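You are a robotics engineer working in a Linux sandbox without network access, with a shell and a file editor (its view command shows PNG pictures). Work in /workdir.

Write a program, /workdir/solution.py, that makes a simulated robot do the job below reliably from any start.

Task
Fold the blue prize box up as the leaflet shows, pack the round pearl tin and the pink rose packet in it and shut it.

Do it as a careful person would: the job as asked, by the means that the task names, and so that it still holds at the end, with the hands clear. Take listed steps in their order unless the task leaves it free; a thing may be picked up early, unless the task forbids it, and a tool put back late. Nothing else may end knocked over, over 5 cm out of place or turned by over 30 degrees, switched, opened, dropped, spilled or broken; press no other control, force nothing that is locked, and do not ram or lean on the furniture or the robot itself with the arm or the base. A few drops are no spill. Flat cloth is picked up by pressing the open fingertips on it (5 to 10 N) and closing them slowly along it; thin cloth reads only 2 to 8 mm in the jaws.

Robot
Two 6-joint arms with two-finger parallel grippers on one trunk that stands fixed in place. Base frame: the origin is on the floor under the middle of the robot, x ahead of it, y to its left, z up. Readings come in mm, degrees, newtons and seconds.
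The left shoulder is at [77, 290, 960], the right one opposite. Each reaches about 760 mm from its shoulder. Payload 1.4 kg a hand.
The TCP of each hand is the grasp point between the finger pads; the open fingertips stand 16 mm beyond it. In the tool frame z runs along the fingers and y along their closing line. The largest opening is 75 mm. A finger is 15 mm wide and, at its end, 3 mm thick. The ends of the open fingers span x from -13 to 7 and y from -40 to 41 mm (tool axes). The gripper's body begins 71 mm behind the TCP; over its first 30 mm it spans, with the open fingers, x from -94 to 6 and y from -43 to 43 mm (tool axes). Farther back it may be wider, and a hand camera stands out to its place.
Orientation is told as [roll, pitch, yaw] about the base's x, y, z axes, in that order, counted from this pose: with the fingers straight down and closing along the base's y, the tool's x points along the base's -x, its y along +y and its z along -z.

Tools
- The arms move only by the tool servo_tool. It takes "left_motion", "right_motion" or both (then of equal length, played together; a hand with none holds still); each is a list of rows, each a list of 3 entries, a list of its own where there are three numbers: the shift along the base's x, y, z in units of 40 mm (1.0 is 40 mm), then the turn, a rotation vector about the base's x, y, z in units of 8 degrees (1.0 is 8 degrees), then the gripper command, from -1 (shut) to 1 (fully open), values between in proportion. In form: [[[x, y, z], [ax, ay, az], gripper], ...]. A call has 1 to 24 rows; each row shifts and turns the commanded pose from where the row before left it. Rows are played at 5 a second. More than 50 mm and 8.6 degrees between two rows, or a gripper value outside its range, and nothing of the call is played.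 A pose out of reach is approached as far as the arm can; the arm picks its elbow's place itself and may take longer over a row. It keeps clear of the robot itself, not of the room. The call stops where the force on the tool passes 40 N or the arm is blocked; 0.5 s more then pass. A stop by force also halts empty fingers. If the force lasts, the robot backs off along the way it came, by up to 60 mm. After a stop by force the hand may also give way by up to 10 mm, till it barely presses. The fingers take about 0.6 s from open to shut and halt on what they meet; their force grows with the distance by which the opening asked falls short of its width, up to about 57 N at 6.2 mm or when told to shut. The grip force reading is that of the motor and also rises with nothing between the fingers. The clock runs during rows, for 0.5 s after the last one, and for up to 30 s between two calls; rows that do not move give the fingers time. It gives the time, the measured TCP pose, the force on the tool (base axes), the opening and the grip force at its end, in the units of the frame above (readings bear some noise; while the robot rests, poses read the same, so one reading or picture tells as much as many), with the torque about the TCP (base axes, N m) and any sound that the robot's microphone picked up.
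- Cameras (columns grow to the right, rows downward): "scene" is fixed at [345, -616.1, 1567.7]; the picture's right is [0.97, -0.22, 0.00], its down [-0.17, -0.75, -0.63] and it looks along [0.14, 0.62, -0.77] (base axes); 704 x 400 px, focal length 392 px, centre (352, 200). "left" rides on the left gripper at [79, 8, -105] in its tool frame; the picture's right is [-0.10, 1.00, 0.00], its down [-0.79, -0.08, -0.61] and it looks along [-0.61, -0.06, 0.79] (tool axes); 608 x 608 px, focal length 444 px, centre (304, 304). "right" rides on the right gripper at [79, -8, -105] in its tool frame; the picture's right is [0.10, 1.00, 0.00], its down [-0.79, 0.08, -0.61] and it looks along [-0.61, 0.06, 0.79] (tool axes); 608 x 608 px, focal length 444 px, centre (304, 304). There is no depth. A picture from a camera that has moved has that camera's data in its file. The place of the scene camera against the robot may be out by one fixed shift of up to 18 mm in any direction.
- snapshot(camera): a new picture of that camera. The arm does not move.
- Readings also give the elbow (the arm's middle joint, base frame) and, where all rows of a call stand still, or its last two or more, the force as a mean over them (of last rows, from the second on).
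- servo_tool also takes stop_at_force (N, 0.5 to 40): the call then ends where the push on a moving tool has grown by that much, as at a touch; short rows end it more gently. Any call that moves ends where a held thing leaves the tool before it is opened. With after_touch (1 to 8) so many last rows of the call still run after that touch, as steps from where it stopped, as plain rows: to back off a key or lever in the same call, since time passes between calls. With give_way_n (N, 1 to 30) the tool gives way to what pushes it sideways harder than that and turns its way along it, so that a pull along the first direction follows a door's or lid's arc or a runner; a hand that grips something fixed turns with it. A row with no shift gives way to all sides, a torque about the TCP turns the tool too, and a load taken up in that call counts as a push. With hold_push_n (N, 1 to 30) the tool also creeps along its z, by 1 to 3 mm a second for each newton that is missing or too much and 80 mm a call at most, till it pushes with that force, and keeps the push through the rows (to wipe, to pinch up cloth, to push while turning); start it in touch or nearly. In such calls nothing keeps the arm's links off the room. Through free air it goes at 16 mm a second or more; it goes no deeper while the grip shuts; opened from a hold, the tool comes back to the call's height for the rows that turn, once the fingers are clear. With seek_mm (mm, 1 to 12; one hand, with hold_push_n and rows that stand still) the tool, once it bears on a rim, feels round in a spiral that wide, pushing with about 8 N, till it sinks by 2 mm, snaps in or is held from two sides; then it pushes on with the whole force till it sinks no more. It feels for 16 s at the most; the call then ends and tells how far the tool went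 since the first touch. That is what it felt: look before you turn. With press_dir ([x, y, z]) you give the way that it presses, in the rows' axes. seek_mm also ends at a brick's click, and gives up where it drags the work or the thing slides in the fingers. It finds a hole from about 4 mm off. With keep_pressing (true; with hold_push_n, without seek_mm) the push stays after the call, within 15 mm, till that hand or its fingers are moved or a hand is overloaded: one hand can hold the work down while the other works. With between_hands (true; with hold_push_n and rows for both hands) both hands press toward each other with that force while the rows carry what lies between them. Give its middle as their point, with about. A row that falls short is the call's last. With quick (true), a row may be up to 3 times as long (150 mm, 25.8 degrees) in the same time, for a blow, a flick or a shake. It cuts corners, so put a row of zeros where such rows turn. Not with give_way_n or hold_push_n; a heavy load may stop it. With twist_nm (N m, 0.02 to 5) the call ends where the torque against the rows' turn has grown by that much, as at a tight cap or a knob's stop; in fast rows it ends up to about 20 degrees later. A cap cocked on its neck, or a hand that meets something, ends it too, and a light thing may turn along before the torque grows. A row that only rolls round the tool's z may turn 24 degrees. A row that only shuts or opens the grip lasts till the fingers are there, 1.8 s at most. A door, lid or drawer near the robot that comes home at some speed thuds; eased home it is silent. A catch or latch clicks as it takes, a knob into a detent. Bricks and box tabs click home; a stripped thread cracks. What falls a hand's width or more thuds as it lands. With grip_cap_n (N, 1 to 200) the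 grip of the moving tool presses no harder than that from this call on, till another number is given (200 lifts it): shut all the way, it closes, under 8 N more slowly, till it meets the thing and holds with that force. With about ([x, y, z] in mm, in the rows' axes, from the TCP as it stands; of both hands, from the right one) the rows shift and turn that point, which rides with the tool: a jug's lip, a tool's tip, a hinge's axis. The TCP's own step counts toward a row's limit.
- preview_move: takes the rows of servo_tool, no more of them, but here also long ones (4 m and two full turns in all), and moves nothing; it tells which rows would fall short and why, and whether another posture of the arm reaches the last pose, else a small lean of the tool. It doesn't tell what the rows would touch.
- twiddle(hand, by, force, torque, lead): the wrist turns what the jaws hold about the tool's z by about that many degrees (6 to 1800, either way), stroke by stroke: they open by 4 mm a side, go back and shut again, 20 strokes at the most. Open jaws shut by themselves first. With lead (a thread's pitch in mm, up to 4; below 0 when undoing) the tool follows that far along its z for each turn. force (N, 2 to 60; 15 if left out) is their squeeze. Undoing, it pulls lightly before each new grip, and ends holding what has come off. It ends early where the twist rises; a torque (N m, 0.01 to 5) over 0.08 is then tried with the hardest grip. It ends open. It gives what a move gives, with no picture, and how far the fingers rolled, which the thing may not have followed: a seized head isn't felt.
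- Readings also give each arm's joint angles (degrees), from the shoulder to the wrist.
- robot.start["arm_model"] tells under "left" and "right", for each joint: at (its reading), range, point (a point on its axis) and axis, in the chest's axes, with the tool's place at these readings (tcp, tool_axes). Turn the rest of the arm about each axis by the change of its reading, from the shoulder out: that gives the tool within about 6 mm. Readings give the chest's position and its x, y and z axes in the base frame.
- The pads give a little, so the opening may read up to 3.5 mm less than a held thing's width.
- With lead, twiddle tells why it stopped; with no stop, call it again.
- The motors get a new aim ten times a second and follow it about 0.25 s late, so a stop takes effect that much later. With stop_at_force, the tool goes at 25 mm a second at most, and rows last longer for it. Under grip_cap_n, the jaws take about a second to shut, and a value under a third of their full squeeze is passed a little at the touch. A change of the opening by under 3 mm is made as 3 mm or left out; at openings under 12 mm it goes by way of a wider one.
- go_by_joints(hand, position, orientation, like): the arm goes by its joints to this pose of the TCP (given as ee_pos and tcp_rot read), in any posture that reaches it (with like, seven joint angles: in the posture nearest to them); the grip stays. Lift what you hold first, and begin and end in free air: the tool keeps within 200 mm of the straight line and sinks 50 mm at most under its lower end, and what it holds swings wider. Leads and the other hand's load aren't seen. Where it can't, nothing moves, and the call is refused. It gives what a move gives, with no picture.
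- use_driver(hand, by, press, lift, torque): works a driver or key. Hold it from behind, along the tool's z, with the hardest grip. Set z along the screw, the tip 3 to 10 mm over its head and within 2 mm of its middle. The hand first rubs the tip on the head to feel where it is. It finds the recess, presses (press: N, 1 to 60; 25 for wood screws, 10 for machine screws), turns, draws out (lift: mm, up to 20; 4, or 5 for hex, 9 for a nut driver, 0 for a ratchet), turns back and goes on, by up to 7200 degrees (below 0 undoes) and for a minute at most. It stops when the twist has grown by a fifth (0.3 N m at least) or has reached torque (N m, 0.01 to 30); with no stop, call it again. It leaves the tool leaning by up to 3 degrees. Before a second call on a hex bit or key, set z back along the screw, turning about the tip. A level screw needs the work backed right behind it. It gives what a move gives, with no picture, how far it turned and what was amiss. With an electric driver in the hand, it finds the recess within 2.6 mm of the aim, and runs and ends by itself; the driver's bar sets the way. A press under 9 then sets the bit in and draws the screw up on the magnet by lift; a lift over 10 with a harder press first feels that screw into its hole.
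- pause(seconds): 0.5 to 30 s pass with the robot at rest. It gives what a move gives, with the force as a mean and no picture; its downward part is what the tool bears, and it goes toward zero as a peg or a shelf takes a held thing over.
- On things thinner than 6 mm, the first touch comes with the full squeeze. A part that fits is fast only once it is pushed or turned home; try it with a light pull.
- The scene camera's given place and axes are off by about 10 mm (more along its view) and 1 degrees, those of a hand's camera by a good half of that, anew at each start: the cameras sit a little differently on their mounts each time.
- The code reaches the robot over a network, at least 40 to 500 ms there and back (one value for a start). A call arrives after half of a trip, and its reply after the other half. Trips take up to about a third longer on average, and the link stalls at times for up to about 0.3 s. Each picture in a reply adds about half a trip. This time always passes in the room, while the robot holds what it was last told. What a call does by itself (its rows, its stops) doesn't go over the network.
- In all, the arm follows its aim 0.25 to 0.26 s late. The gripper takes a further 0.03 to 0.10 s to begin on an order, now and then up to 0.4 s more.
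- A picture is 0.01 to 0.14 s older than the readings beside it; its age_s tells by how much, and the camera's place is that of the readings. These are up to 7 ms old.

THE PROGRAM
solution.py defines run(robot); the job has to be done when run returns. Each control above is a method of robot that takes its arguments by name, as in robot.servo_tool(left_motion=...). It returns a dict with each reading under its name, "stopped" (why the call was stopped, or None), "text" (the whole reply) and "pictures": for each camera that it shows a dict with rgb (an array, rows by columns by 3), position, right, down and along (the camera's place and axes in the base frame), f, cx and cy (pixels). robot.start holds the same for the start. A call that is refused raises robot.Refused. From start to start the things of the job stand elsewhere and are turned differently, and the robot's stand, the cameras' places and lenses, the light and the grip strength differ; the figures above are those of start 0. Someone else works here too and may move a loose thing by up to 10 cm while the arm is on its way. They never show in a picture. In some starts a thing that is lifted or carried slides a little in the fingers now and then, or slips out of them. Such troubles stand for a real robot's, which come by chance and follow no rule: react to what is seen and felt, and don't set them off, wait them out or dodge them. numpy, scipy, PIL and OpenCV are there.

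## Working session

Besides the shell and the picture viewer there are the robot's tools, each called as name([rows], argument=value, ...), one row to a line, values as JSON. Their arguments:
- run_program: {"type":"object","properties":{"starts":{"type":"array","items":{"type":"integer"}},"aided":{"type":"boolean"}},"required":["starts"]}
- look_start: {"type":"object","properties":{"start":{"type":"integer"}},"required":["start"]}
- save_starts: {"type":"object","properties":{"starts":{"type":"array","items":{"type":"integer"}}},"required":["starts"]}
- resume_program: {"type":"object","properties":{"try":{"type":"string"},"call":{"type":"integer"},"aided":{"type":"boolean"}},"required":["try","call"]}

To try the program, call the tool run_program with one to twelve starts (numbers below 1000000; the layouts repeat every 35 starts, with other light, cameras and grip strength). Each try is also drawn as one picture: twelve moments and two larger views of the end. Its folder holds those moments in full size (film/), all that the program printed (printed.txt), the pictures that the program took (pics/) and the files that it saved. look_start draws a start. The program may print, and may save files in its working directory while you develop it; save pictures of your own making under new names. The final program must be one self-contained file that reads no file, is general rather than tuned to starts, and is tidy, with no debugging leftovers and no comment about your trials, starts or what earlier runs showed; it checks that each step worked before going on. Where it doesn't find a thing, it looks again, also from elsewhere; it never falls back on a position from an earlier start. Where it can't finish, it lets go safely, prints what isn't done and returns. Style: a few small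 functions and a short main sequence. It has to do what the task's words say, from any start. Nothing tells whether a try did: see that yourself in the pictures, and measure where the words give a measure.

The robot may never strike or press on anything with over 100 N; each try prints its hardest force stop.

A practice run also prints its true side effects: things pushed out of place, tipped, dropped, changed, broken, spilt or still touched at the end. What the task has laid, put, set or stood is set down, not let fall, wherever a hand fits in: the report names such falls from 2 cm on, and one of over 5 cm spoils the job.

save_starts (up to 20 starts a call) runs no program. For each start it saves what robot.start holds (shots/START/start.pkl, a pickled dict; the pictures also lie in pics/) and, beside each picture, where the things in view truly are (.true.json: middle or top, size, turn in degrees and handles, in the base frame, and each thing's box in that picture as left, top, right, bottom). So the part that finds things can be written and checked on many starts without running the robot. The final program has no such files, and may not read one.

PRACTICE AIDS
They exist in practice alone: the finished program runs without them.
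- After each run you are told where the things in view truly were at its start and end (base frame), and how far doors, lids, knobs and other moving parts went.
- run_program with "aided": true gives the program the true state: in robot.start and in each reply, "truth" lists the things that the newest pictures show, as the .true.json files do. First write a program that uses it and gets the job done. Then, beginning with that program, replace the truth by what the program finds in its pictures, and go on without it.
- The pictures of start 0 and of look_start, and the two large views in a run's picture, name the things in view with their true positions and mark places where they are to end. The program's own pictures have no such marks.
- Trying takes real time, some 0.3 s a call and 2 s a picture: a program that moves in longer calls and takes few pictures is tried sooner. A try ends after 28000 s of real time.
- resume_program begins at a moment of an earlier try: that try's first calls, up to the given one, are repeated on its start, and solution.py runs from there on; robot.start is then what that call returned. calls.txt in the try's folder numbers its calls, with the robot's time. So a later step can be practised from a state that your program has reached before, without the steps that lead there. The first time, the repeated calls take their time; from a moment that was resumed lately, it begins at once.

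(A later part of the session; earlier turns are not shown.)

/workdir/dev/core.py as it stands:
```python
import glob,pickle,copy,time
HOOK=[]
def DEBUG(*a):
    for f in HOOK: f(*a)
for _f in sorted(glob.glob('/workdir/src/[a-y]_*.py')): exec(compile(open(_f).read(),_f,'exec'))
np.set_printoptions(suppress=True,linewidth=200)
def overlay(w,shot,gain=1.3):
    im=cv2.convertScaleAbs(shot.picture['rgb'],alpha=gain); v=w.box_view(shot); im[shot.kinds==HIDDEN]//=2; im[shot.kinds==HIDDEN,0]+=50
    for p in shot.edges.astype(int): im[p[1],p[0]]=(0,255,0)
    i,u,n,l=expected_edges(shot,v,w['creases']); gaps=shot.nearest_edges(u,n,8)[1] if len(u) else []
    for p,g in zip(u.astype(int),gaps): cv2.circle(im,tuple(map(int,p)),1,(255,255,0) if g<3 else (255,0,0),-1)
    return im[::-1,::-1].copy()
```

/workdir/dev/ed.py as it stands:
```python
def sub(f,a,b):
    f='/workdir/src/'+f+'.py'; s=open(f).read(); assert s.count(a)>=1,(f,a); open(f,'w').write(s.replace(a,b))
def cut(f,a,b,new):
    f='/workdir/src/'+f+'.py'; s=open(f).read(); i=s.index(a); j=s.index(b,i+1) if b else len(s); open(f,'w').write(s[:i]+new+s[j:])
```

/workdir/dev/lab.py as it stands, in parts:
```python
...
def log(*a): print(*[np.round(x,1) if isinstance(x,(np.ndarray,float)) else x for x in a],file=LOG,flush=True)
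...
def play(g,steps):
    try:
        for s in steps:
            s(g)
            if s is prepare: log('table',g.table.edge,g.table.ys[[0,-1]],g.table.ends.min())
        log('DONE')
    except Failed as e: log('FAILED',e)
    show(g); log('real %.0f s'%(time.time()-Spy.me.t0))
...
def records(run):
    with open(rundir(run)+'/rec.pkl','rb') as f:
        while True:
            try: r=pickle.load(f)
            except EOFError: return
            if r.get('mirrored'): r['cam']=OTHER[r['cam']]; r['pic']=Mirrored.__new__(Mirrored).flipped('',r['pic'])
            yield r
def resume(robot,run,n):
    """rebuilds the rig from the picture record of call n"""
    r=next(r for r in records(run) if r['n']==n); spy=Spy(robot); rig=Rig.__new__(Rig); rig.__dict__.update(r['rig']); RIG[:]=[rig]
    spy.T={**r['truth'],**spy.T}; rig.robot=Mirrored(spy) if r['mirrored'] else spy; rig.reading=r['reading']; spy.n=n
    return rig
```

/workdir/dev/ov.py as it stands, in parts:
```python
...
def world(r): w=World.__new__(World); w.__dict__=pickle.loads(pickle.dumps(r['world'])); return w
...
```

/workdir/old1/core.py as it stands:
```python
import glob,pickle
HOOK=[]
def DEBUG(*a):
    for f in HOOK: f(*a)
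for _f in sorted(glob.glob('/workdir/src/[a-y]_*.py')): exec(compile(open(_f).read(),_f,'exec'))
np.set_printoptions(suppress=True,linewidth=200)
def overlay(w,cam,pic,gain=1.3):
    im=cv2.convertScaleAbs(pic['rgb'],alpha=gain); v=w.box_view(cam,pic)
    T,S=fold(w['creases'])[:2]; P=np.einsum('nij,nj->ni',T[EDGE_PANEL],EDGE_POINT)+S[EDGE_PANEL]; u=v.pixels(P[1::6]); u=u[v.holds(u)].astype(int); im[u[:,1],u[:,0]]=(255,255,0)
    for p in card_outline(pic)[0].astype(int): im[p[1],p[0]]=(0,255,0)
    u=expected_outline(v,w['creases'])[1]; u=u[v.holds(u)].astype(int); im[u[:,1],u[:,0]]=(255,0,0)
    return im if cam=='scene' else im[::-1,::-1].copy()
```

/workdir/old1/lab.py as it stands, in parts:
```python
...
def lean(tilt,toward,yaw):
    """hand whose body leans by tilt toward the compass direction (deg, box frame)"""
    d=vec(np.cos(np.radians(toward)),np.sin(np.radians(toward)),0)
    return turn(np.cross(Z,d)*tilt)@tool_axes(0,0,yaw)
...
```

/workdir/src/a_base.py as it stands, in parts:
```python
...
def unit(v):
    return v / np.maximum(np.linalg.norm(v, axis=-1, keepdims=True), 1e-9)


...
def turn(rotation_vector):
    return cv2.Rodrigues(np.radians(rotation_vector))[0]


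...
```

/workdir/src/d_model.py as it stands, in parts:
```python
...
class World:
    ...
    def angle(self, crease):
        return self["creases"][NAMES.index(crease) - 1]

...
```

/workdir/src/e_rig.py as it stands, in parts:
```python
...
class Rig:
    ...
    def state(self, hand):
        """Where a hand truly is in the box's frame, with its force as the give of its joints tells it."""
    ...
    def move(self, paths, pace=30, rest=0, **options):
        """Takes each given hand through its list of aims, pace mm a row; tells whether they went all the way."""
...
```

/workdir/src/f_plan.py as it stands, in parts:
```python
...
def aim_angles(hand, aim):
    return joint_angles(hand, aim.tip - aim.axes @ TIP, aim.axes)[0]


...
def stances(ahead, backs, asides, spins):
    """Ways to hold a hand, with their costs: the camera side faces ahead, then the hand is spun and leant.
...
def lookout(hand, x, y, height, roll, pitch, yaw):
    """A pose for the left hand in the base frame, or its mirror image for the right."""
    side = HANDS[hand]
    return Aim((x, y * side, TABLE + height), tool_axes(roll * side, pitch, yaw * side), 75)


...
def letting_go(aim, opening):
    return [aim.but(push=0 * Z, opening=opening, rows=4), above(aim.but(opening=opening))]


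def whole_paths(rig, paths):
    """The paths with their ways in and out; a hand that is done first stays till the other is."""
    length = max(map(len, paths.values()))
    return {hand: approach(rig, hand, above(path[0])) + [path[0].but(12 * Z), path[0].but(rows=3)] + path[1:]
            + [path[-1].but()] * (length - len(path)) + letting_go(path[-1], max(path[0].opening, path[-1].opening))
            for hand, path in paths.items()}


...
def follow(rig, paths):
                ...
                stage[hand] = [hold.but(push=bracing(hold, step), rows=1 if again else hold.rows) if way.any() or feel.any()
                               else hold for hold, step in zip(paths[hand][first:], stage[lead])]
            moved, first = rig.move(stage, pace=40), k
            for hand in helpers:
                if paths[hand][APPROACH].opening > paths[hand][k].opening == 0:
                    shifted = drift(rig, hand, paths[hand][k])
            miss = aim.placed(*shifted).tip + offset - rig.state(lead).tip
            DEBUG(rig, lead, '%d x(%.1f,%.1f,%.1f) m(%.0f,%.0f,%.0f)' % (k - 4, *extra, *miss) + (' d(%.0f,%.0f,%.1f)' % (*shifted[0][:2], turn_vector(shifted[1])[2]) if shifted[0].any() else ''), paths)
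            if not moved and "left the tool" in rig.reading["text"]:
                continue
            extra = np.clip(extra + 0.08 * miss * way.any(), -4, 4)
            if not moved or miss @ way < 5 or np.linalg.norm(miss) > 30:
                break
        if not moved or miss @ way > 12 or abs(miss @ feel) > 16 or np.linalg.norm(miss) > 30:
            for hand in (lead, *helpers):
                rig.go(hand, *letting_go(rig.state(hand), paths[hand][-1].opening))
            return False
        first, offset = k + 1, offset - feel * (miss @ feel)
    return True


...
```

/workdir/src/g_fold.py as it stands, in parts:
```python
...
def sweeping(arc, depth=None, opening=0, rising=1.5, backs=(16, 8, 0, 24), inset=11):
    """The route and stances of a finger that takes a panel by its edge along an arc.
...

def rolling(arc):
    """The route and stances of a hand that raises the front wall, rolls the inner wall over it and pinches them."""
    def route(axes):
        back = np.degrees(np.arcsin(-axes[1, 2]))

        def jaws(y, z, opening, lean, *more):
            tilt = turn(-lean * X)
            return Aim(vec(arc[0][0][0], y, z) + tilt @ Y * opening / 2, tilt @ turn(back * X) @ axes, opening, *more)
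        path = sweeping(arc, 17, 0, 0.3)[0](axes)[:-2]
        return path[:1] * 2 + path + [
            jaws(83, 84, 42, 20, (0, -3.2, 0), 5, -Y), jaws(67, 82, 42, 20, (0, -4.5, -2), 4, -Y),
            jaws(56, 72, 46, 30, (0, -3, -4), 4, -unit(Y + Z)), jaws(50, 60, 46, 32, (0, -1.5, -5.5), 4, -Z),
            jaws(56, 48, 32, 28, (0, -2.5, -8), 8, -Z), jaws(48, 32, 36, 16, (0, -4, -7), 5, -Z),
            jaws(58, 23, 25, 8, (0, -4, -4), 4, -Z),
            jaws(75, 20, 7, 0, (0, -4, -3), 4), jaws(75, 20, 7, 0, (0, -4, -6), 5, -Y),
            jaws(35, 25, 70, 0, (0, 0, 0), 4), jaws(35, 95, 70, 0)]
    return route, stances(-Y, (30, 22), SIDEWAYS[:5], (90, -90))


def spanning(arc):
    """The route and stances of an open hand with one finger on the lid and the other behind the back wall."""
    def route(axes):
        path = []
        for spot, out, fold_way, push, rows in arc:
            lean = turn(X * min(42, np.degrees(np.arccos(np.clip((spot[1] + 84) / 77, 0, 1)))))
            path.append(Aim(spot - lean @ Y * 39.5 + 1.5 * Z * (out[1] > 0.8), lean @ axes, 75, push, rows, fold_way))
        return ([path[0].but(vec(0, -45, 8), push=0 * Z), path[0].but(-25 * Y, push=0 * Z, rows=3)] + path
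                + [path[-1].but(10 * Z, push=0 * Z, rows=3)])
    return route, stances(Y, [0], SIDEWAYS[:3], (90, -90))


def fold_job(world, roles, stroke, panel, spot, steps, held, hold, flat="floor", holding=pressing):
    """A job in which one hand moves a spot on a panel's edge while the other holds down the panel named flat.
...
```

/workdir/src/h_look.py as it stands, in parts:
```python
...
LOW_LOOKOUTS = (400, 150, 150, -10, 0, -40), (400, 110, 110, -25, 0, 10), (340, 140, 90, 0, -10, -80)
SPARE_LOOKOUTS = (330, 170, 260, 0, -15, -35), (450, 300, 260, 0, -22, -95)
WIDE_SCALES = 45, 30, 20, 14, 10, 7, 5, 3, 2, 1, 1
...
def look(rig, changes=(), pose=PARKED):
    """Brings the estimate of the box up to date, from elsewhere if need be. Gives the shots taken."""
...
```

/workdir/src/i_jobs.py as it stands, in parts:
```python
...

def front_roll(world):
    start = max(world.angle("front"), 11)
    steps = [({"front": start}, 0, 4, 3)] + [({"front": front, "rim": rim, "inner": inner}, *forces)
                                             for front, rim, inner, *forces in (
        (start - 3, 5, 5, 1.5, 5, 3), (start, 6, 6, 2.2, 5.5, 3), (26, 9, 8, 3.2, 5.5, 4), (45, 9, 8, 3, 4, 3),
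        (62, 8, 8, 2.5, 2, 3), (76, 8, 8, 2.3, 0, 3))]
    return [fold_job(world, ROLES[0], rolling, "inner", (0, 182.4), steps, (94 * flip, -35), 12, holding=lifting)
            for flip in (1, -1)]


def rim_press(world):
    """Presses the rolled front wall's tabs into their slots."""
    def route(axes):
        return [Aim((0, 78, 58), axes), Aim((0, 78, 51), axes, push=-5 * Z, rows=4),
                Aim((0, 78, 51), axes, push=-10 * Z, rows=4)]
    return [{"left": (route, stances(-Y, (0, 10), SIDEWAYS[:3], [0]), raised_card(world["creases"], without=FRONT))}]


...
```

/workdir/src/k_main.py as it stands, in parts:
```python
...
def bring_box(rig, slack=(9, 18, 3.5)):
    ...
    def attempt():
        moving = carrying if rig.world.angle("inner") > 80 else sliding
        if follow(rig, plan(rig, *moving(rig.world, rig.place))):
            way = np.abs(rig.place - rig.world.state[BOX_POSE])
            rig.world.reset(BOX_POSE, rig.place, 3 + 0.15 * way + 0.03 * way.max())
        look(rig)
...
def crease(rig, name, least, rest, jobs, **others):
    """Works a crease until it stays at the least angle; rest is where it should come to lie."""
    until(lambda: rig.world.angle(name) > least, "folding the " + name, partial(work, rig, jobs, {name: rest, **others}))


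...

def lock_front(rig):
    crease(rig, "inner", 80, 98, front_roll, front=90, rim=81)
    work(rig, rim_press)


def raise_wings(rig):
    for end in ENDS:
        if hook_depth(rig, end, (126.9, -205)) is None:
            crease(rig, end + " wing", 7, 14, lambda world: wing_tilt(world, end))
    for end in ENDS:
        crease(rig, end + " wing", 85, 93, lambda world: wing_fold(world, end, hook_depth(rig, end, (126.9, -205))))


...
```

```bash
cd /workdir; bash dev/L 066_start15 160,215; grep -n "roll" -A28 old1/steps.py | head -120
```

```text
#### runs/066_start15
160 . 5 m(10,-1,-9) d(-2,2,1.1) r(-90,-105,46) l(-97,50,18) o 2.1 NBE=43
161 . 6 m(4,-1,-5) d(-3,1,1.0) r(-73,-81,42) l(-98,49,18) o 2.1 NBE=88
162 . 7 m(-0,3,-0) d(-3,1,1.0) r(-69,-68,37) l(-98,50,17) o 2.1 NBE=117
163 . 8 m(-4,-0,2) d(-3,2,0.6) r(-74,-47,34) l(-97,51,17) o 2.1 NBE=149
164 . 9 m(-0,3,6) d(-4,1,0.6) r(-78,-51,30) l(-98,50,17) o 2.1 NBE=153
165 . 12 m(-4,-1,-1) d(-4,1,0.6) r(-61,-54,86) l(-94,50,87) NS=80 NBE=88
look 168 0.88 (379,15,-3) e(-12,4,-0.0) FFE=78/77 NBE=88/88
== 168 inner t=324  plan 1s l lean(-0,30) yaw 0 o0 r lean(-8,-20) yaw 93 o40
 glance 172 0.90 3148 (0.7,1.1,0.0) (0.3,1.5,-0.1)
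173 . 5 m(5,2,1) d(-1,-6,-0.1) l(-5,170,2) r(-95,-42,30) o 2.1 front=2 x=387 y=6 yaw=-4 tilt=3
174 . 6 m(2,4,-2) d(-2,-13,-1.2) l(-0,159,9) r(-97,-46,21) o 2.1 front=10 rim=6 inner=5 NS=83 y=-2 yaw=-6
175 . 7 m(1,4,-1) d(-4,-13,-2.5) l(3,156,14) r(-99,-44,19) o 2.1 x=385 y=-4 yaw=-8 tilt=0
176 . 8 m(1,4,1) d(-4,-14,-2.5) l(3,144,40) r(-99,-44,19) o 2.1 front=23 rim=12 inner=11
177 . 9 m(1,1,3) d(-4,-13,-2.5) l(1,125,62) r(-99,-44,19) o 2.1 front=41
178 . 10 m(1,3,6) d(-4,-13,-2.5) l(-0,99,79) r(-100,-44,19) o 2.1 front=62 rim=8 inner=7 FS=77 FFE=82
179 . 11 m(-1,3,1) d(-4,-12,-2.5) l(2,79,90) r(-99,-43,19) o 2.1 front=78 FFE=86
180 . 12 m(-3,4,-4) d(-5,-13,-2.2) l(3,85,81) r(-97,-44,19) o 2.1 front=89 rim=6 inner=5 FFE=89 NS=92 NFE=90
181 . 13 m(-2,1,-2) d(-4,-13,-2.3) l(1,71,77) r(-97,-44,19) o 2.1 rim=15 inner=12 FFE=92
182 . 14 m(-2,3,-3) d(-5,-13,-2.2) l(-0,59,64) r(-97,-44,18) o 2.1 rim=36 FFE=97
183 . 15 m(0,3,-1) d(-4,-13,-2.3) l(-1,52,49) r(-97,-44,19) o 2.1 rim=61 FS=82 FFE=103
184 . 16 m(0,4,-4) d(-4,-13,-2.2) l(-1,52,44) r(-97,-44,19) o 2.1 rim=71 inner=22 FS=86
185 . 17 m(1,1,-3) d(-4,-13,-2.2) l(-2,50,30) r(-97,-44,19) o 2.3 rim=73 inner=53 FFE=93
 ! 186 ['stopped in row 4 (left hand): the held thing left the tool; the commanded pose is now the measured one']
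186 . 18 m(1,-1,-4) d(-3,-14,-2.7) l(-1,56,26) r(-96,-45,19) o 2.1 inner=78
187 . 18 m(-0,1,-1) d(-5,-13,-2.0) l(-2,55,22) r(-97,-44,18) o 2.1 rim=76 FS=88 FFE=90
188 . 20 m(-1,3,-0) d(-5,-12,-2.0) l(-1,61,20) r(-97,-44,18) o 2.1 rim=72 inner=108
189 . 24 m(1,0,3) d(-5,-12,-2.0) l(-3,56,107) r(-95,-34,84) front=52 rim=42 inner=58 FS=80 FFE=86 NS=80 NFE=87 y=-1 yaw=-6
look 192 0.77 (372,3,-5) e(-12,4,0.7) front=50/52 rim=50/42 inner=53/58 FFE=77/86
== 192 inner t=369  plan 2s l lean(-0,30) yaw 0 o0 r lean(-8,-20) yaw 93 o40
 glance 196 0.83 3796 (-0.5,0.9,-0.0) (-0.8,1,-0.1)
197 . 5 m(1,-14,10) d(-3,-1,1.2) l(-5,67,42) r(-96,-39,28) o 2.1 front=21 rim=47 inner=72 back=2 x=378 y=1 tilt=4
198 . 6 m(7,19,6) d(-3,4,1.4) l(-14,126,58) r(-97,-33,18) o 2.1 front=17 rim=28 inner=40 back=0 NS=82 x=380 y=4 tilt=1
199 . 7 m(5,14,8) d(-5,6,1.5) l(-13,128,60) r(-98,-32,17) o 2.1
200 . 8 m(3,18,-4) d(-5,6,1.5) l(-12,150,45) r(-98,-31,17) o 2.1 front=6 rim=24 inner=34
201 . 9 m(-6,1,3) d(-4,5,1.4) l(-1,143,62) r(-97,-32,18) o 2.1 front=14 rim=27 inner=36
202 . 10 m(-5,-5,5) d(-4,5,1.3) l(-2,124,74) r(-97,-33,17) o 2.1 front=22 rim=32 inner=44
203 . 10 m(-3,-2,2) d(-4,5,1.3) l(-3,121,77) r(-97,-32,18) o 2.1
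204 . 11 m(-4,-1,-0) d(-4,4,1.3) l(-2,96,85) r(-97,-33,17) o 2.1
205 . 12 m(-2,4,-5) d(-4,4,1.5) l(-5,117,82) r(-95,-33,17) o 2.1 NS=90
206 . 13 m(3,5,1) d(-3,4,1.3) l(-8,100,73) r(-94,-33,17) o 2.1 front=25 rim=36 inner=48
207 . 14 m(7,-12,11) d(-3,4,1.4) l(-12,106,50) r(-94,-33,17) o 2.1 front=19 rim=43 inner=59
208 . 15 m(7,-16,13) d(-5,3,1.4) l(-13,103,34) r(-95,-34,17) o 2.1 front=5 rim=56 inner=77
209 . 16 m(7,-13,13) d(-4,5,1.3) l(-12,103,28) r(-95,-32,18) o 2.1 rim=66 inner=85
210 . 17 m(-2,4,1) d(-5,5,0.9) l(-4,80,26) r(-96,-32,17) o 2.1 front=11 rim=72 inner=95 FFE=89 NFE=89 y=2
211 . 18 m(-10,19,-5) d(-5,4,0.8) l(4,70,26) r(-96,-32,17) o 2.1 front=20 rim=68 FFE=93 NFE=94
212 . 18 m(-10,16,-5) d(-5,4,0.7) l(4,73,26) r(-96,-32,17) o 2.1 front=18 NFE=92
213 . 18 m(-7,11,-4) d(-4,3,0.6) l(2,77,26) r(-95,-33,17) o 2.1 front=14 inner=97 FFE=89 NFE=89
214 . 20 m(0,7,3) d(-3,3,0.5) l(-5,89,17) r(-95,-33,17) o 2.1 front=9 inner=103
215 . 24 m(0,0,2) d(-3,3,0.5) l(-4,87,108) r(-92,-33,84) front=17 rim=42 inner=58 FFE=86 NS=80 NFE=87
15:def roll(g):
16-    w=g.world; a0=max(w.angle('front'),11)
17-    st=[({'front':a0},0,4,3)]+[({'front':a,'rim':b,'inner':c},T,N,r) for a,b,c,T,N,r in((a0-3,5,5,1.5,5,3),(a0,6,6,2.2,5.5,3),(26,9,8,3.2,5.5,4),(45,9,8,3,4,3),(62,8,8,2.5,2,3),(76,8,8,2.3,0,3))]
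18:    return plan(g,*[fold_job(w,ROLES[0],rolling,'inner',(0,182.4),st,(94*f,-35),12,holding=lifting) for f in (1,-1)])
19-def do(g,P,name=None):
20-    ok=follow(g,told(P)); park(g,*HANDS); g.picture('scene'); tlook(g,'left','right'); show(g)
21-    if not ok: raise Abort
22-    if name: save(g,name)
23-def carry(g,x,y,yaw=0):
24-    w=g.world; o,F=w.box(); shift=F.T@(vec(x,y,o[2])-o); dy=yaw-w['box'][5]
25-    P=plan(g,{'left':(*handling((0,78),[(shift*s,turn(Z*dy*s)) for s in (.33,.67,1)]),raised_card(w['creases'],without=FRONT))})
26-    if isinstance(P,str): return P
27-    g.move(told(P),pace=30); w.state[w.part['box'][[0,1,5]]]=x,y,yaw; park(g,*HANDS); tlook(g,'left','right',shift=5,yaw=2); show(g)
28-FRONT=['front','rim','inner','far front ear','near front ear']
29-def wing_tilt(g,where,top=45):
30-    w=g.world; f=ENDS[where]; n=where+' wing'; A=(0,top/3,top*2/3,top,top,top*2/3,top/2,top/3,8,0)
31-    moves=[about(vec(90*f,0,1.3),Y*f*a) for a in A]
32-    route,ch=pressing((105*f,-215),'right',-12*Z)
33-    card=np.concatenate([raised_card(with_angles(w['creases'],{n:a}),n) for a in (0,top/2,top)])
34-    return plan(g,{'left':(*handling((0,78),moves,15),raised_card(w['creases'],without=FRONT)),'right':(lambda ax:route(ax)[:1]+route(ax),ch,card)})
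35-def wing(g,where,depth=None,ops=(0,75),top=150):
36-    flip=ENDS[where]; n=where+' wing'; w=g.world; a0=w.angle(n)
37-    st=[({n:a},T,N,3) for a,T,N in[(a0,0,5),(a0+15,4.2,7),((a0+70)/2,4.2,6),(55,4,4),(72,3.7,2),(90,3.2,0),(110,2.8,0),(130,2.8,0),(top,2.8,0)] if a<=top]+[({n:top},2.8,0,25)]
38-    return plan(g,fold_job(w,ROLES[1],partial(sweeping,depth=depth,opening=0),n,(flip*126.9,-205),st,(flip*10,-170),11),*[fold_job(w,ROLES[1],partial(sweeping,depth=depth,opening=op),n,(flip*126.9,-205),st,(0,-170),11) for op in ops[1:]])
39-def back_tilt(g,top=45):
40-    w=g.world; moves=[about(vec(0,-81.5,1.3),X*a) for a in (top/3,top*2/3,top,top,top*2/3,top/3,5,0)]
41-    return plan(g,*[{'left':(*handling((91.5*f,-10),moves,15),raised_card(w['creases'],without=[e+' side']))} for e,f in ENDS.items()])
42-def flap(g,top=180):
43-    w=g.world; n='flap'
44-    st=[({n:a,'back':0,'lid':0},T,N,r) for a,T,N,r in[(28,0,0,3),(28,0,0,3),(28,4.2,4,3),(42,4.2,5,3),(56,4,4,3),(72,3.7,2,3),(90,3.3,0,3),(110,3,0,3),(130,3,0,3),(150,3,0,3),(top,3,0,3),(top,3,0,25)] if a<=top]
45-    return plan(g,fold_job(w,ROLES[1],partial(sweeping,depth=16,rising=.15,backs=(35,28,42)),n,(0,-322.7),st,(0,-205),13,holding=rocking))
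46-def lid(g):
```

```bash
cd /workdir/dev; python - <<'EOF'
from ed import *
cut('g_fold','def rolling(arc):','def spanning(arc):','''def straddling(axes, y, z, opening, lean, *more):
    """An aim for a hand astride the front wall, given by its inner fingertip and its outward lean."""
    tilt, back = turn(-lean * X), np.degrees(np.arcsin(-axes[1, 2]))
    return Aim(vec(0, y, z) + tilt @ Y * opening / 2, tilt @ turn(back * X) @ axes, opening, *more)


def tucking_in(axes):
    """Aims that fold the inner wall down, push it against the ears and drag its tabs into their slots."""
    return [straddling(axes, *step) for step in (
        (56, 48, 32, 28, (0, -2.5, -8), 8, -Z), (46, 28, 38, 14, (0, -4, -6), 5, -Z), (57, 17, 26, 3, (0, -4, -2), 4, -Z),
        (70.5, 14, 12.5, 0, (0, -3, -0.1), 5, Y), (73.5, 14, 12.5, -2, (0, 8, -1), 4, Y), (73.5, 10, 12.5, -2, (0, 8, -8), 6, Y),
        (73.5, 10, 12.5, -2, (0, 0, -1), 4), (55, 25, 45, 0, (0, 0, 0), 3))]


def rolling(arc):
    """The route and stances of a hand that raises the front wall and rolls the inner wall over it."""
    def route(axes):
        path = sweeping(arc, 17, 0, 0.3)[0](axes)[:-2]
        return path[:1] * 2 + path + [straddling(axes, *step) for step in (
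            (83, 84, 42, 20, (0, -3.2, 0), 5, -Y), (67, 82, 42, 20, (0, -4.5, -2), 4, -Y),
            (56, 72, 46, 30, (0, -3, -4), 4, -unit(Y + Z)), (50, 60, 46, 32, (0, -1.5, -5.5), 4, -Z))] + tucking_in(axes)
    return route, stances(-Y, (30, 22), SIDEWAYS[:5], (90, -90))


def rolling_again(arc):
    """The same for a front wall that has sprung open, with its creases bent."""
    def route(axes):
        path = [straddling(axes, spot[1] - 61, spot[2] + 43, 75, 35, push, rows, way) for spot, _, way, push, rows in arc]
        return [path[0].but(22 * Y, push=0 * Z)] * 3 + path + tucking_in(axes)
    return route, stances(-Y, [30], SIDEWAYS[:5], (90, -90))


''')
cut('i_jobs','def front_roll(world):','def rim_press(world):','''def front_roll(world):
    start = max(world.angle("front"), 11)
    if world.angle("rim") + world.angle("inner") > 35:
        stroke, panel, spot, holding = rolling_again, "front", 115, clamping
        steps = [({"front": angle}, lift, 0, 4) for angle, lift in np.linspace((start, 0.5), (90, 4), 4)]
    else:
        stroke, panel, spot, holding = rolling, "inner", 182.4, lifting
        steps = [(start, 0, 0, 4, 3), (start - 3, 5, 1.5, 5, 3), (start, 6, 2.2, 5.5, 3)] + [step for step in (
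            (26, 8.5, 3.2, 5.5, 4), (45, 8.5, 3, 4, 3), (62, 8, 2.5, 2, 3), (76, 8, 2.3, 0, 3)) if step[0] > start]
        steps = [({"front": front, "rim": give, "inner": give}, *rest) for front, give, *rest in steps]
    return [fold_job(world, ROLES[0], stroke, panel, (0, spot), steps, (94 * flip, -35), 12, holding=holding)
            for flip in (1, -1)]


''')
cut('k_main','def lock_front(rig):','def raise_wings','''def lock_front(rig):
    crease(rig, "front", 78, 90, front_roll, rim=88, inner=92, **dict.fromkeys(FRONT[3:], 90))


''')
sub('k_main','rig.world.angle("inner") > 80','rig.world.angle("front") > 78')
EOF
cat > /workdir/solution.py <<'EOF'
import sys; sys.path.insert(0,'/workdir/dev')
from lab import *
def run(robot):
    g=auto_resume(robot)
    play(g,STEPS[3:4])
EOF
cat >> lab.py <<'EOF'
def auto_resume(robot):
    """finds the record that fits robot.start among the points listed in dev/points.txt"""
    t=robot.start['time_s']; best=None
    for line in open('/workdir/dev/points.txt'):
        run,n=line.split(); r=next(r for r in records(run) if r['n']==int(n)); rd=r['reading']
        d=abs(rd['time_s']-t)+abs(rd['right_ee_pos' if r['mirrored'] else 'left_ee_pos'][2]-robot.start['left_ee_pos'][2])
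        if best is None or d<best[0]: best=d,run,int(n)
    log('resume',*best); return resume(robot,*best[1:])
EOF
printf '066_start15 168\n066_start7 172\n066_start5 190\n066_start11 197\n066_start22 195\n' > points.txt
cd ..; for s in 5 7 11 22; do grep -A22 '== [0-9]* folding the inner' runs/066_start$s/log.txt | head -22 | tail -9 | cut -c1-150; echo; done; du -sh runs
```

```text
205 . 13 x(0.2,1.5,0.0) m(-4,1,-2) d(-5,-4,0.1) l(-1,78,76) r(87,-39,16) o 2.2 front=91 rim=14 inner=12 NFE=92
206 . 14 x(-0.1,1.6,-0.1) m(-6,2,-3) d(-5,-4,0.0) l(1,66,64) r(86,-39,15) o 2.2 rim=36 FFE=93 NFE=95
207 . 15 x(-0.6,1.7,-0.4) m(-5,1,-2) d(-5,-4,-0.0) l(-0,60,50) r(87,-39,15) o 2.2 rim=53 inner=20 FFE=90 NS=82 NFE=97
208 . 16 x(-0.9,1.8,-0.5) m(-5,2,1) d(-5,-4,0.0) l(0,60,40) r(86,-39,15) o 2.2 front=89 rim=86 NS=89 NFE=94
209 . 17 x(-1.4,1.9,-0.5) m(1,0,0) d(-5,-4,0.0) l(-6,57,27) r(87,-39,15) o 2.2 rim=98 inner=29 NFE=91
   ! 210 ['stopped in row 4 (left hand): the held thing left the tool; the commanded pose is now the measured one']
210 . 18 x(-1.3,2.0,-0.4) m(1,0,-1) d(-4,-5,0.1) l(-5,61,23) r(87,-40,16) o 2.2 inner=52 x=363 y=11
211 . 18 x(-1.3,2.0,-0.4) m(2,-0,-1) d(-4,-5,0.1) l(-5,62,22) r(88,-40,15) o 2.2
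212 . 20 x(-1.2,2.0,-0.5) m(2,6,-3) d(-4,-5,0.1) l(-6,64,23) o 18.3 r(88,-40,15) o 2.2 inner=62

187 . 15 x(-0.3,1.2,-0.0) m(-1,-0,-2) d(-2,-15,-1.8) l(1,58,49) r(-95,-48,19) rim=61 FS=83 FFE=102 NFE=94
188 . 16 x(-0.4,1.2,-0.1) m(-1,2,-1) d(-3,-15,-1.6) l(0,58,42) r(-95,-47,19) rim=85 FS=90 FFE=100 NFE=90
189 . 17 x(-0.5,1.4,-0.2) m(1,0,6) d(-3,-15,-1.6) l(-2,55,21) r(-96,-47,19) rim=99 inner=37 FS=92 FFE=93
190 . 18 x(-0.5,1.4,0.3) m(1,0,4) d(-3,-15,-1.7) l(-2,59,17) r(-96,-47,19) inner=56
191 . 20 x(-0.4,1.4,0.6) m(1,6,1) d(-3,-15,-1.7) l(-1,62,19) o 19.6 r(-96,-47,19) front=89 rim=92 inner=68 FS=89 FFE=90
192 . 24 x(-0.3,1.9,0.7) m(-0,-2,2) d(-3,-15,-1.7) l(-1,61,108) r(-89,-37,90) front=52 rim=55 inner=35 FS=81 FFE=86 NS=79 y=4
look 195 0.69 (378,2,0) e(4,-2,0.2) front=41/52 rim=28/55 inner=34/35 FFE=76/86 NFE=85/89
== 195 folding the inner t=411
 plan 2s l lean(-0,19) yaw 0 o0 r lean(-8,-20) yaw 93 o40

212 . 15 x(-0.9,1.1,0.4) m(-2,0,1) d(-8,-16,-2.1) l(-3,55,47) r(-101,-47,17) o 2.2 rim=65 inner=17 FS=85 FFE=98
213 . 16 x(-1.1,1.1,0.4) m(-4,3,-4) d(-9,-15,-2.0) l(-3,55,44) r(-102,-46,18) o 2.2 rim=71 inner=26 FS=86 FFE=96
214 . 17 x(-1.4,1.3,0.1) m(-1,0,-0) d(-10,-14,-1.9) l(-6,53,27) r(-102,-46,18) o 2.2 inner=62 FFE=92
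215 . 18 x(-1.5,1.3,0.1) m(-1,0,1) d(-9,-14,-1.9) l(-7,58,21) r(-102,-46,18) o 2.2 rim=74 inner=82
216 . 20 x(-1.6,1.3,0.2) m(-1,1,1) d(-9,-14,-1.6) l(-6,65,19) r(-102,-47,18) o 2.2 rim=70 inner=110 FS=88 FFE=90 yaw=-2
217 . 24 x(-1.7,1.4,0.2) m(-3,0,3) d(-9,-14,-1.6) l(-4,57,107) r(-91,-35,87) front=51 rim=41 inner=59 FS=80 FFE=86 NS=80 x=379 y=-2 tilt=0
look 220 0.85 (378,5,-1) e(-1,7,0.7) front=51/51 rim=44/41 inner=57/59
== 220 folding the inner t=416
 plan 2s l lean(-0,30) yaw 0 o0 r lean(-8,-20) yaw 93 o40

210 . 15 x(-0.4,1.7,0.6) m(-0,1,-4) d(-3,-12,-2.2) l(-0,55,52) r(-96,-44,17) o 2.1 rim=52 inner=17 FFE=98
211 . 16 x(-0.4,1.8,0.3) m(-2,3,-3) d(-4,-12,-2.0) l(0,55,43) r(-97,-44,17) o 2.1 rim=69 inner=24 FS=86 NFE=90
212 . 17 x(-0.5,2.0,0.0) m(-0,0,-2) d(-4,-12,-2.0) l(-2,52,29) r(-97,-43,17) o 2.1 rim=71 inner=54 FFE=93
213 . 18 x(-0.5,2.0,-0.1) m(0,0,-2) d(-4,-12,-2.0) l(-2,57,24) r(-97,-43,17) o 2.1 inner=76 FS=88 FFE=91
214 . 20 x(-0.5,2.0,-0.3) m(0,2,-2) d(-4,-12,-2.0) l(-2,64,22) r(-97,-43,17) o 2.1 inner=110
215 . 24 x(-0.5,2.2,-0.4) m(-0,-1,2) d(-4,-12,-2.0) l(-1,58,108) r(-89,-32,86) front=51 rim=40 inner=58 FS=82 FFE=85 NS=78 NFE=87 x=396
look 218 0.66 (383,7,-3) e(-13,5,1.0) front=54/51 rim=39/40 inner=61/58
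== 218 folding the inner t=430
 plan 2s l lean(-0,30) yaw 0 o0 r lean(-8,-20) yaw 93 o40

2.8G	runs
```

```bash
cd /workdir/dev; python - <<'EOF'
from ed import *
cut('g_fold','        (56, 48, 32, 28, (0, -2.5, -8), 8, -Z), (46, 28','def rolling(arc)','''        (56, 48, 32, 28, (0, -2.5, -8), 8, -Z), (46, 29, 38, 14, (0, -4, -7), 5, -Z), (58, 19, 27, -5, (0, -3, -1), 4, -Z),
        (70, 22, 13, 5, (0, -2, 1), 5, Y), (73.5, 20, 13, -3, (0, 8, -1), 4, Y), (73.5, 15, 13, -3, (0, 8, -8), 6, Y),
        (73.5, 15, 13, -3, (0, 0, -1), 4), (55, 25, 45, 0, (0, 0, 0), 3))]


''')
EOF
```

```text
(no output)
```

resume_program(try="066_start7", call=172, aided=true)

```text
start 7: the program ran to its end; ended at 441 s after 39 calls; force stops 0; side effects: none; picture: runs/067_start7/film.png
truly, at the start (base frame, mm): blue prize box middle [472.0, -150.0, 752.0], turned -20.0 degrees; round pearl tin middle [508.0, 340.0, 760.0], turned -49.0 degrees; blue prize box inside top [472.0, -148.0, 753.0], turned -20.0 degrees; pink rose packet middle [642.0, -406.0, 760.0], turned 95.0 degrees; blue prize box inner wall middle [416.0, -300.0, 751.0], turned to 0.0 degrees (shut 90.0, open 0.0); blue prize box wall top middle [425.0, -275.0, 752.0], turned to 0.0 degrees (shut 90.0, open 0.0); blue prize box left front ear middle [326.0, -210.0, 752.0], turned to 0.0 degrees (shut 90.0, open 0.0); blue prize box front wall middle [435.0, -249.0, 752.0], turned to 0.0 degrees (shut 90.0, open 0.0); blue prize box left lid wing middle [446.0, 83.0, 751.0], turned to 0.0 degrees (shut 90.0, open 0.0); cotton craft rag middle [628.0, -672.0, 951.0], its own corners [[742.0, -562.0, 951.0], [524.0, -556.0, 951.0], [518.0, -776.0, 951.0], [735.0, -782.0, 951.0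]], 100% lying open; blue prize box right front ear middle [543.0, -291.0, 752.0], turned to -0.0 degrees (shut 90.0, open 0.0)
truly, at the end (base frame, mm): blue prize box middle [387.0, -20.0, 751.0], turned 8.0 degrees; round pearl tin middle [508.0, 340.0, 760.0], turned -49.0 degrees; blue prize box inside top [387.0, -18.0, 753.0], turned 8.0 degrees; pink rose packet middle [642.0, -406.0, 760.0], turned 95.0 degrees; blue prize box inner wall middle [401.0, -116.0, 812.0], turned to 27.5 degrees (shut 90.0, open 0.0); blue prize box wall top middle [403.0, -132.0, 790.0], turned to 55.0 degrees (shut 90.0, open 0.0); blue prize box lid flap middle [345.0, 280.0, 752.0], turned to 0.7 degrees (shut 90.0, open 0.0); blue prize box front wall middle [401.0, -117.0, 769.0], turned to 47.2 degrees (shut 90.0, open 0.0); blue prize box lid middle [359.0, 185.0, 752.0], turned to -0.0 degrees (shut 90.0, open 0.0); blue prize box right lid wing middle [463.0, 202.0, 752.0], turned to 1.2 degrees (shut 90.0, open 0.0); blue prize box left front ear middle [331.0, -108.0, 781.0], turned to 87.6 degrees (shut 90.0, open 0.0); blue prize box right front ear middle [464.0, -90.0, 780.0], turned to 84.9 degrees (shut 90.0, open 0.0); blue prize box right back ear middle [444.0, 70.0, 779.0], turned to 84.8 degrees (shut 90.0, open 0.0); blue prize box left lid wing middle [254.0, 173.0, 752.0], turned to 0.2 degrees (shut 90.0, open 0.0); blue prize box back wall middle [373.0, 85.0, 752.0], turned to 0.0 degrees (shut 90.0, open 0.0); blue prize box left back ear middle [305.0, 56.0, 780.0], turned to 72.4 degrees (shut 90.0, open 0.0)
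truly, parts that move: blue prize box inner wall turns from 90 (shut) to 0 (open) degrees: 0 at the start, 0 to 57.5 on the way, 27.5 at the end; blue prize box wall top turns from 90 (shut) to 0 (open) degrees: 0 at the start, 0 to 98.3 on the way, 55 at the end; blue prize box left front ear turns from 90 (shut) to 0 (open) degrees: 0 at the start, -1.1 to 155.7 on the way, 87.6 at the end; blue prize box front wall turns from 90 (shut) to 0 (open) degrees: 0 at the start, 0 to 91 on the way, 47.2 at the end; blue prize box left lid wing turns from 90 (shut) to 0 (open) degrees: 0 at the start, 0 to 0.2 on the way, 0.2 at the end; blue prize box right front ear turns from 90 (shut) to 0 (open) degrees: -0 at the start, -5.1 to 149.7 on the way, 84.9 at the end; blue prize box left side turns from 90 (shut) to 0 (open) degrees: 0 at the start, -1.4 to 134.8 on the way, 78.8 at the end; blue prize box right side turns from 90 (shut) to 0 (open) degrees: 0 at the start, 0 to 137.1 on the way, 81.2 at the end
```

```bash
cd /workdir; bash dev/L 067 0,400
```

```text
#### runs/067_start7
resume 0.9 066_start7 172
== 172 front t=365  plan 1s l lean(-10,29) yaw 5 o0 r lean(-8,-20) yaw 93 o40
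 glance 176 0.71 2624 (1.1,-0.2,0.3) (0.7,-0.4,-0.0)
177 . 5 m(7,-4,1) d(-0,-9,-0.2) l(-7,173,3) r(-95,-44,32) FS=81 FFE=76 FBE=86 NS=80 NFE=84 NBE=90 x=377 y=11 yaw=2 tilt=3
178 . 6 m(3,4,-5) d(-2,-14,-1.1) l(-1,163,12) r(-96,-47,19) front=12 rim=6 inner=6 NS=83 y=4 yaw=-0 tilt=1
179 . 7 m(1,5,-2) d(-3,-13,-1.9) l(2,162,16) r(-98,-45,19)
180 . 8 m(1,5,-1) d(-3,-13,-2.0) l(1,148,42) r(-98,-45,19) front=27 rim=10 inner=9
181 . 9 m(2,-1,6) d(-2,-13,-1.9) l(0,133,60) r(-98,-45,19) front=42
182 . 10 m(4,-1,6) d(-2,-13,-2.0) l(-2,109,80) r(-97,-44,19) front=61 rim=7 inner=7 FS=78 FFE=82
183 . 11 m(-4,2,-1) d(-2,-12,-1.9) l(5,86,92) r(-97,-44,19) front=78 FFE=86 NFE=88
184 . 12 m(-7,2,-4) d(-3,-13,-2.0) l(8,92,81) r(-95,-45,19) front=90 rim=5 inner=5 FFE=90 NS=92 NFE=90
185 . 13 m(-6,-0,-2) d(-3,-13,-2.1) l(6,78,77) r(-96,-45,19) rim=16 inner=12 FFE=93 NFE=95
186 . 14 m(-6,1,-5) d(-2,-13,-2.0) l(6,66,65) r(-95,-45,19) rim=35 FFE=97 NFE=100
187 . 15 m(-4,0,-0) d(-2,-13,-2.1) l(4,60,48) r(-94,-45,19) rim=63 FS=83 FFE=102 NFE=96
188 . 16 m(-4,2,-4) d(-2,-13,-2.1) l(4,59,45) r(-95,-45,19) rim=73 inner=22 FS=87 NFE=90
189 . 17 m(4,-1,5) d(-3,-13,-1.9) l(-5,56,20) r(-95,-45,19) rim=98 inner=38 FS=90 FFE=92
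 ! 190 ['stopped in row 4 (right hand): the held thing left the tool; the commanded pose is now the measured one']
190 . 18 m(7,1,4) d(-3,-13,-2.2) l(-7,61,16) r(-95,-45,18) inner=58
 ! 192 ['stopped in row 2 (right hand): the held thing left the tool; the commanded pose is now the measured one']
look 195 0.64 (368,88,-22) e(6,2,0.5) front=51/52 rim=2/55 inner=-1/27 FFE=81/86 NBE=0/72
look 198 0.67 (368,86,-23) e(6,-0,0.2) front=50/52 rim=76/55 inner=92/27 FFE=92/86 NFE=94/88 NBE=0/72
== 198 front t=415 == 198 moving the box t=415  plan 3s l lean(-0,20) yaw -28 o0 r lean(-0,-20) yaw 90 o0
 glance 202 0.60 3910 (0.2,-0.2,0.0) (-0.2,-0.4,-0.1)
204 . 7 m(0,-9,17) l(25,-43,68) r(143,-282,86) front=47 rim=55 inner=28 FS=81 FFE=85 NS=79 NFE=88 NBE=72 x=387 y=20 yaw=-8
look 207 0.62 (393,20,-8) e(6,0,0.3) rim=84/55 inner=93/28 FFE=92/85 NFE=94/88 NBE=0/72
look 210 0.56 (399,21,-8) e(12,1,0.5) front=46/47 rim=68/55 inner=91/28 FS=90 FFE=93/85 NS=74/79 NFE=96/88 NBE=0/72
 ! 211 ['left hand OOR: row 8 (row 8: joint 4 at its end (1 is at the shoulder); short by 14.0 mm and 5.0 degrees)']
FAILED an arm was held up on its way
211 front=47 rim=55 inner=28 FS=81 FFE=85 FBE=85 NS=79 NFE=88 NBE=72 x=387 y=20 yaw=-8
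real 75 s
```

```bash
cd /workdir; ls runs/067_start7 runs/067_start7/film; sed -n 186,194p runs/067_start7/calls.txt | cut -c1-600; grep -n "19[0-2]" runs/067_start7/log.txt
```

```text
runs/067_start7:
calls.txt
film
film.png
log.txt
pics
printed.txt
rec.pkl
solution.py

runs/067_start7/film:
00_0s.png
01_25s.png
02_47s.png
03_67s.png
04_98s.png
05_121s.png
06_158s.png
07_201s.png
08_249s.png
09_293s.png
10_367s.png
11_441s.png
186 393.0 s servo_tool
187 394.8 s servo_tool
188 397.2 s servo_tool
189 399.7 s servo_tool
190 401.7 s servo_tool
191 404.6 s servo_tool
192 406.2 s servo_tool
193 410.5 s servo_tool
194 410.8 s snapshot
18:   ! 190 ['stopped in row 4 (right hand): the held thing left the tool; the commanded pose is now the measured one']
19:190 . 18 x(-1.1,1.4,-0.6) m(7,1,4) d(-3,-13,-2.2) l(-7,61,16) r(-95,-45,18) inner=58
20:   ! 192 ['stopped in row 2 (right hand): the held thing left the tool; the commanded pose is now the measured one']
```

View /workdir/runs/067_start7/film.png

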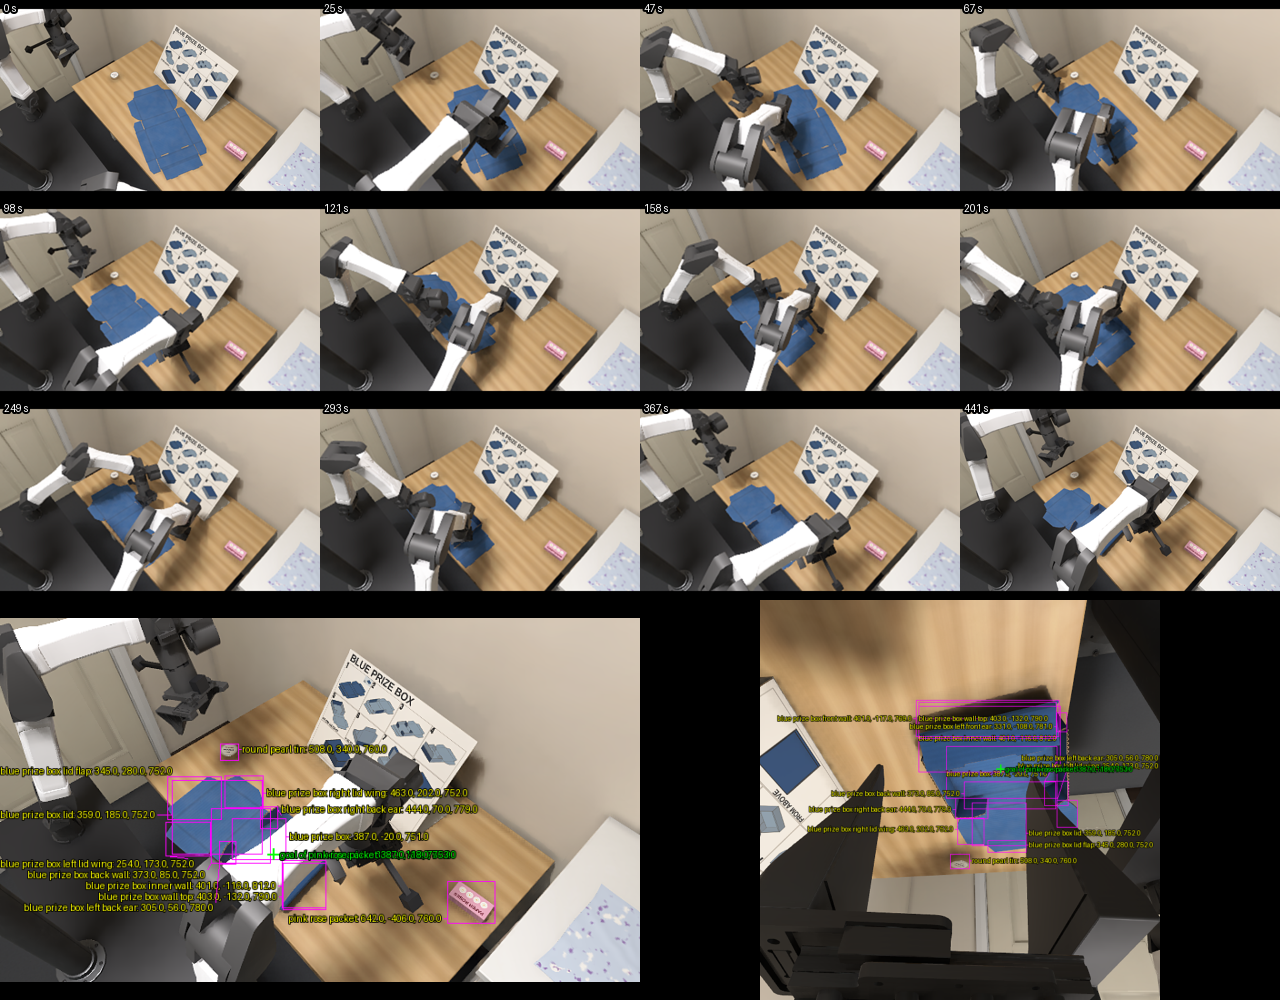

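```bash
cd /workdir/dev; python - <<'EOF'
from ed import *
sub('f_plan','"left the tool" in','"held thing" in')
sub('f_plan','''            for hand in (lead, *helpers):
                rig.go(hand, *letting_go(rig.state(hand), paths[hand][-1].opening))
            return False
''','''            let_go(rig, {hand: path[-1].opening for hand, path in paths.items()})
            return False
''')
sub('f_plan','''def whole_paths(''','''def let_go(rig, openings):
    """Relaxes the hands where they are, opens them this wide and lifts them."""
    for _ in range(3):
        if rig.move({hand: letting_go(rig.state(hand), opening) for hand, opening in openings.items()}):
            return


def whole_paths(''')
sub('h_look','(450, 300, 260, 0, -22, -95)','(450, 300, 230, 0, -22, -80)')
EOF
python - <<'EOF'
from core import *
for p in (*HIGH_LOOKOUTS,*LOW_LOOKOUTS,*SPARE_LOOKOUTS): print(p,np.round(aim_angles('left',lookout('left',*p))))
EOF
cat > /workdir/solution.py <<'EOF'
import sys; sys.path.insert(0,'/workdir/dev')
from lab import *
def run(robot):
    g=auto_resume(robot); look(g,{'near back ear':89})
    play(g,STEPS[3:4])
EOF
```

```text
(290, 330, 230, 0, -4, -5) [ -6.  -3. 103.  76.  89. -11.]
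(350, 270, 270, 0, -24, 0) [  7.  -8. 100.  64.  93.   6.]
(350, 300, 210, 0, -20, -72) [ -4.   1. 103.  70.  71. -75.]
(400, 150, 150, -10, 0, -40) [ 21.  37.  71.  75.  81. -19.]
(400, 110, 110, -25, 0, 10) [ 16.  27. 100.  42.  68.  28.]
(340, 140, 90, 0, -10, -80) [ 31.  17. 113.  43.  83. -48.]
(330, 170, 260, 0, -15, -35) [26.  2. 91. 72. 88. -9.]
(450, 300, 230, 0, -22, -80) [ -4.  26.  68.  83.  68. -83.]
```

resume_program(try="066_start7", call=172, aided=true)

```text
start 7: the program ran to its end; ended at 548 s after 92 calls; force stops 0; side effects: none; picture: runs/068_start7/film.png
truly, at the start (base frame, mm): blue prize box middle [472.0, -150.0, 752.0], turned -20.0 degrees; round pearl tin middle [508.0, 340.0, 760.0], turned -49.0 degrees; blue prize box inside top [472.0, -148.0, 753.0], turned -20.0 degrees; pink rose packet middle [642.0, -406.0, 760.0], turned 95.0 degrees; blue prize box inner wall middle [416.0, -300.0, 751.0], turned to 0.0 degrees (shut 90.0, open 0.0); blue prize box wall top middle [425.0, -275.0, 752.0], turned to 0.0 degrees (shut 90.0, open 0.0); blue prize box left front ear middle [326.0, -210.0, 752.0], turned to 0.0 degrees (shut 90.0, open 0.0); blue prize box front wall middle [435.0, -249.0, 752.0], turned to 0.0 degrees (shut 90.0, open 0.0); blue prize box left lid wing middle [446.0, 83.0, 751.0], turned to 0.0 degrees (shut 90.0, open 0.0); cotton craft rag middle [628.0, -672.0, 951.0], its own corners [[742.0, -562.0, 951.0], [524.0, -556.0, 951.0], [518.0, -776.0, 951.0], [735.0, -782.0, 951.0]], 100% lying open; blue prize box right front ear middle [543.0, -291.0, 752.0], turned to -0.0 degrees (shut 90.0, open 0.0)
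truly, at the end (base frame, mm): blue prize box middle [354.0, 33.0, 751.0], turned 5.0 degrees; round pearl tin middle [508.0, 340.0, 760.0], turned -49.0 degrees; blue prize box inside top [353.0, 35.0, 753.0], turned 5.0 degrees; pink rose packet middle [642.0, -406.0, 760.0], turned 95.0 degrees; blue prize box lid flap middle [327.0, 334.0, 752.0], turned to 0.4 degrees (shut 90.0, open 0.0); blue prize box lid middle [336.0, 239.0, 752.0], turned to -0.0 degrees (shut 90.0, open 0.0); blue prize box right lid wing middle [440.0, 251.0, 752.0], turned to 1.1 degrees (shut 90.0, open 0.0); blue prize box left lid wing middle [230.0, 232.0, 752.0], turned to 0.2 degrees (shut 90.0, open 0.0); blue prize box back wall middle [344.0, 138.0, 752.0], turned to 0.0 degrees (shut 90.0, open 0.0); blue prize box right back ear middle [415.0, 119.0, 779.0], turned to 84.9 degrees (shut 90.0, open 0.0); blue prize box wall top middle [363.0, -78.0, 793.0], turned to 25.3 degrees (shut 90.0, open 0.0); blue prize box left back ear middle [278.0, 105.0, 780.0], turned to 88.9 degrees (shut 90.0, open 0.0); blue prize box inner wall middle [362.0, -58.0, 807.0], turned to 74.3 degrees (shut 90.0, open 0.0); blue prize box front wall middle [362.0, -63.0, 771.0], turned to 52.1 degrees (shut 90.0, open 0.0); blue prize box left front ear middle [293.0, -51.0, 780.0], turned to 89.0 degrees (shut 90.0, open 0.0); blue prize box right front ear middle [427.0, -41.0, 780.0], turned to 85.5 degrees (shut 90.0, open 0.0)
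truly, parts that move: blue prize box inner wall turns from 90 (shut) to 0 (open) degrees: 0 at the start, 0 to 128.5 on the way, 74.3 at the end; blue prize box wall top turns from 90 (shut) to 0 (open) degrees: 0 at the start, -2.4 to 98.6 on the way, 25.3 at the end; blue prize box left front ear turns from 90 (shut) to 0 (open) degrees: 0 at the start, 0 to 100.5 on the way, 89 at the end; blue prize box front wall turns from 90 (shut) to 0 (open) degrees: 0 at the start, 0 to 91 on the way, 52.1 at the end; blue prize box left lid wing turns from 90 (shut) to 0 (open) degrees: 0 at the start, 0 to 0.2 on the way, 0.2 at the end; blue prize box right front ear turns from 90 (shut) to 0 (open) degrees: -0 at the start, -0 to 109.8 on the way, 85.5 at the end; blue prize box lid flap turns from 90 (shut) to 0 (open) degrees: 0.2 at the start, 0.2 to 0.4 on the way, 0.4 at the end; blue prize box lid turns from 90 (shut) to 0 (open) degrees: 0 at the start, -0.3 to 0.6 on the way, -0 at the end
```

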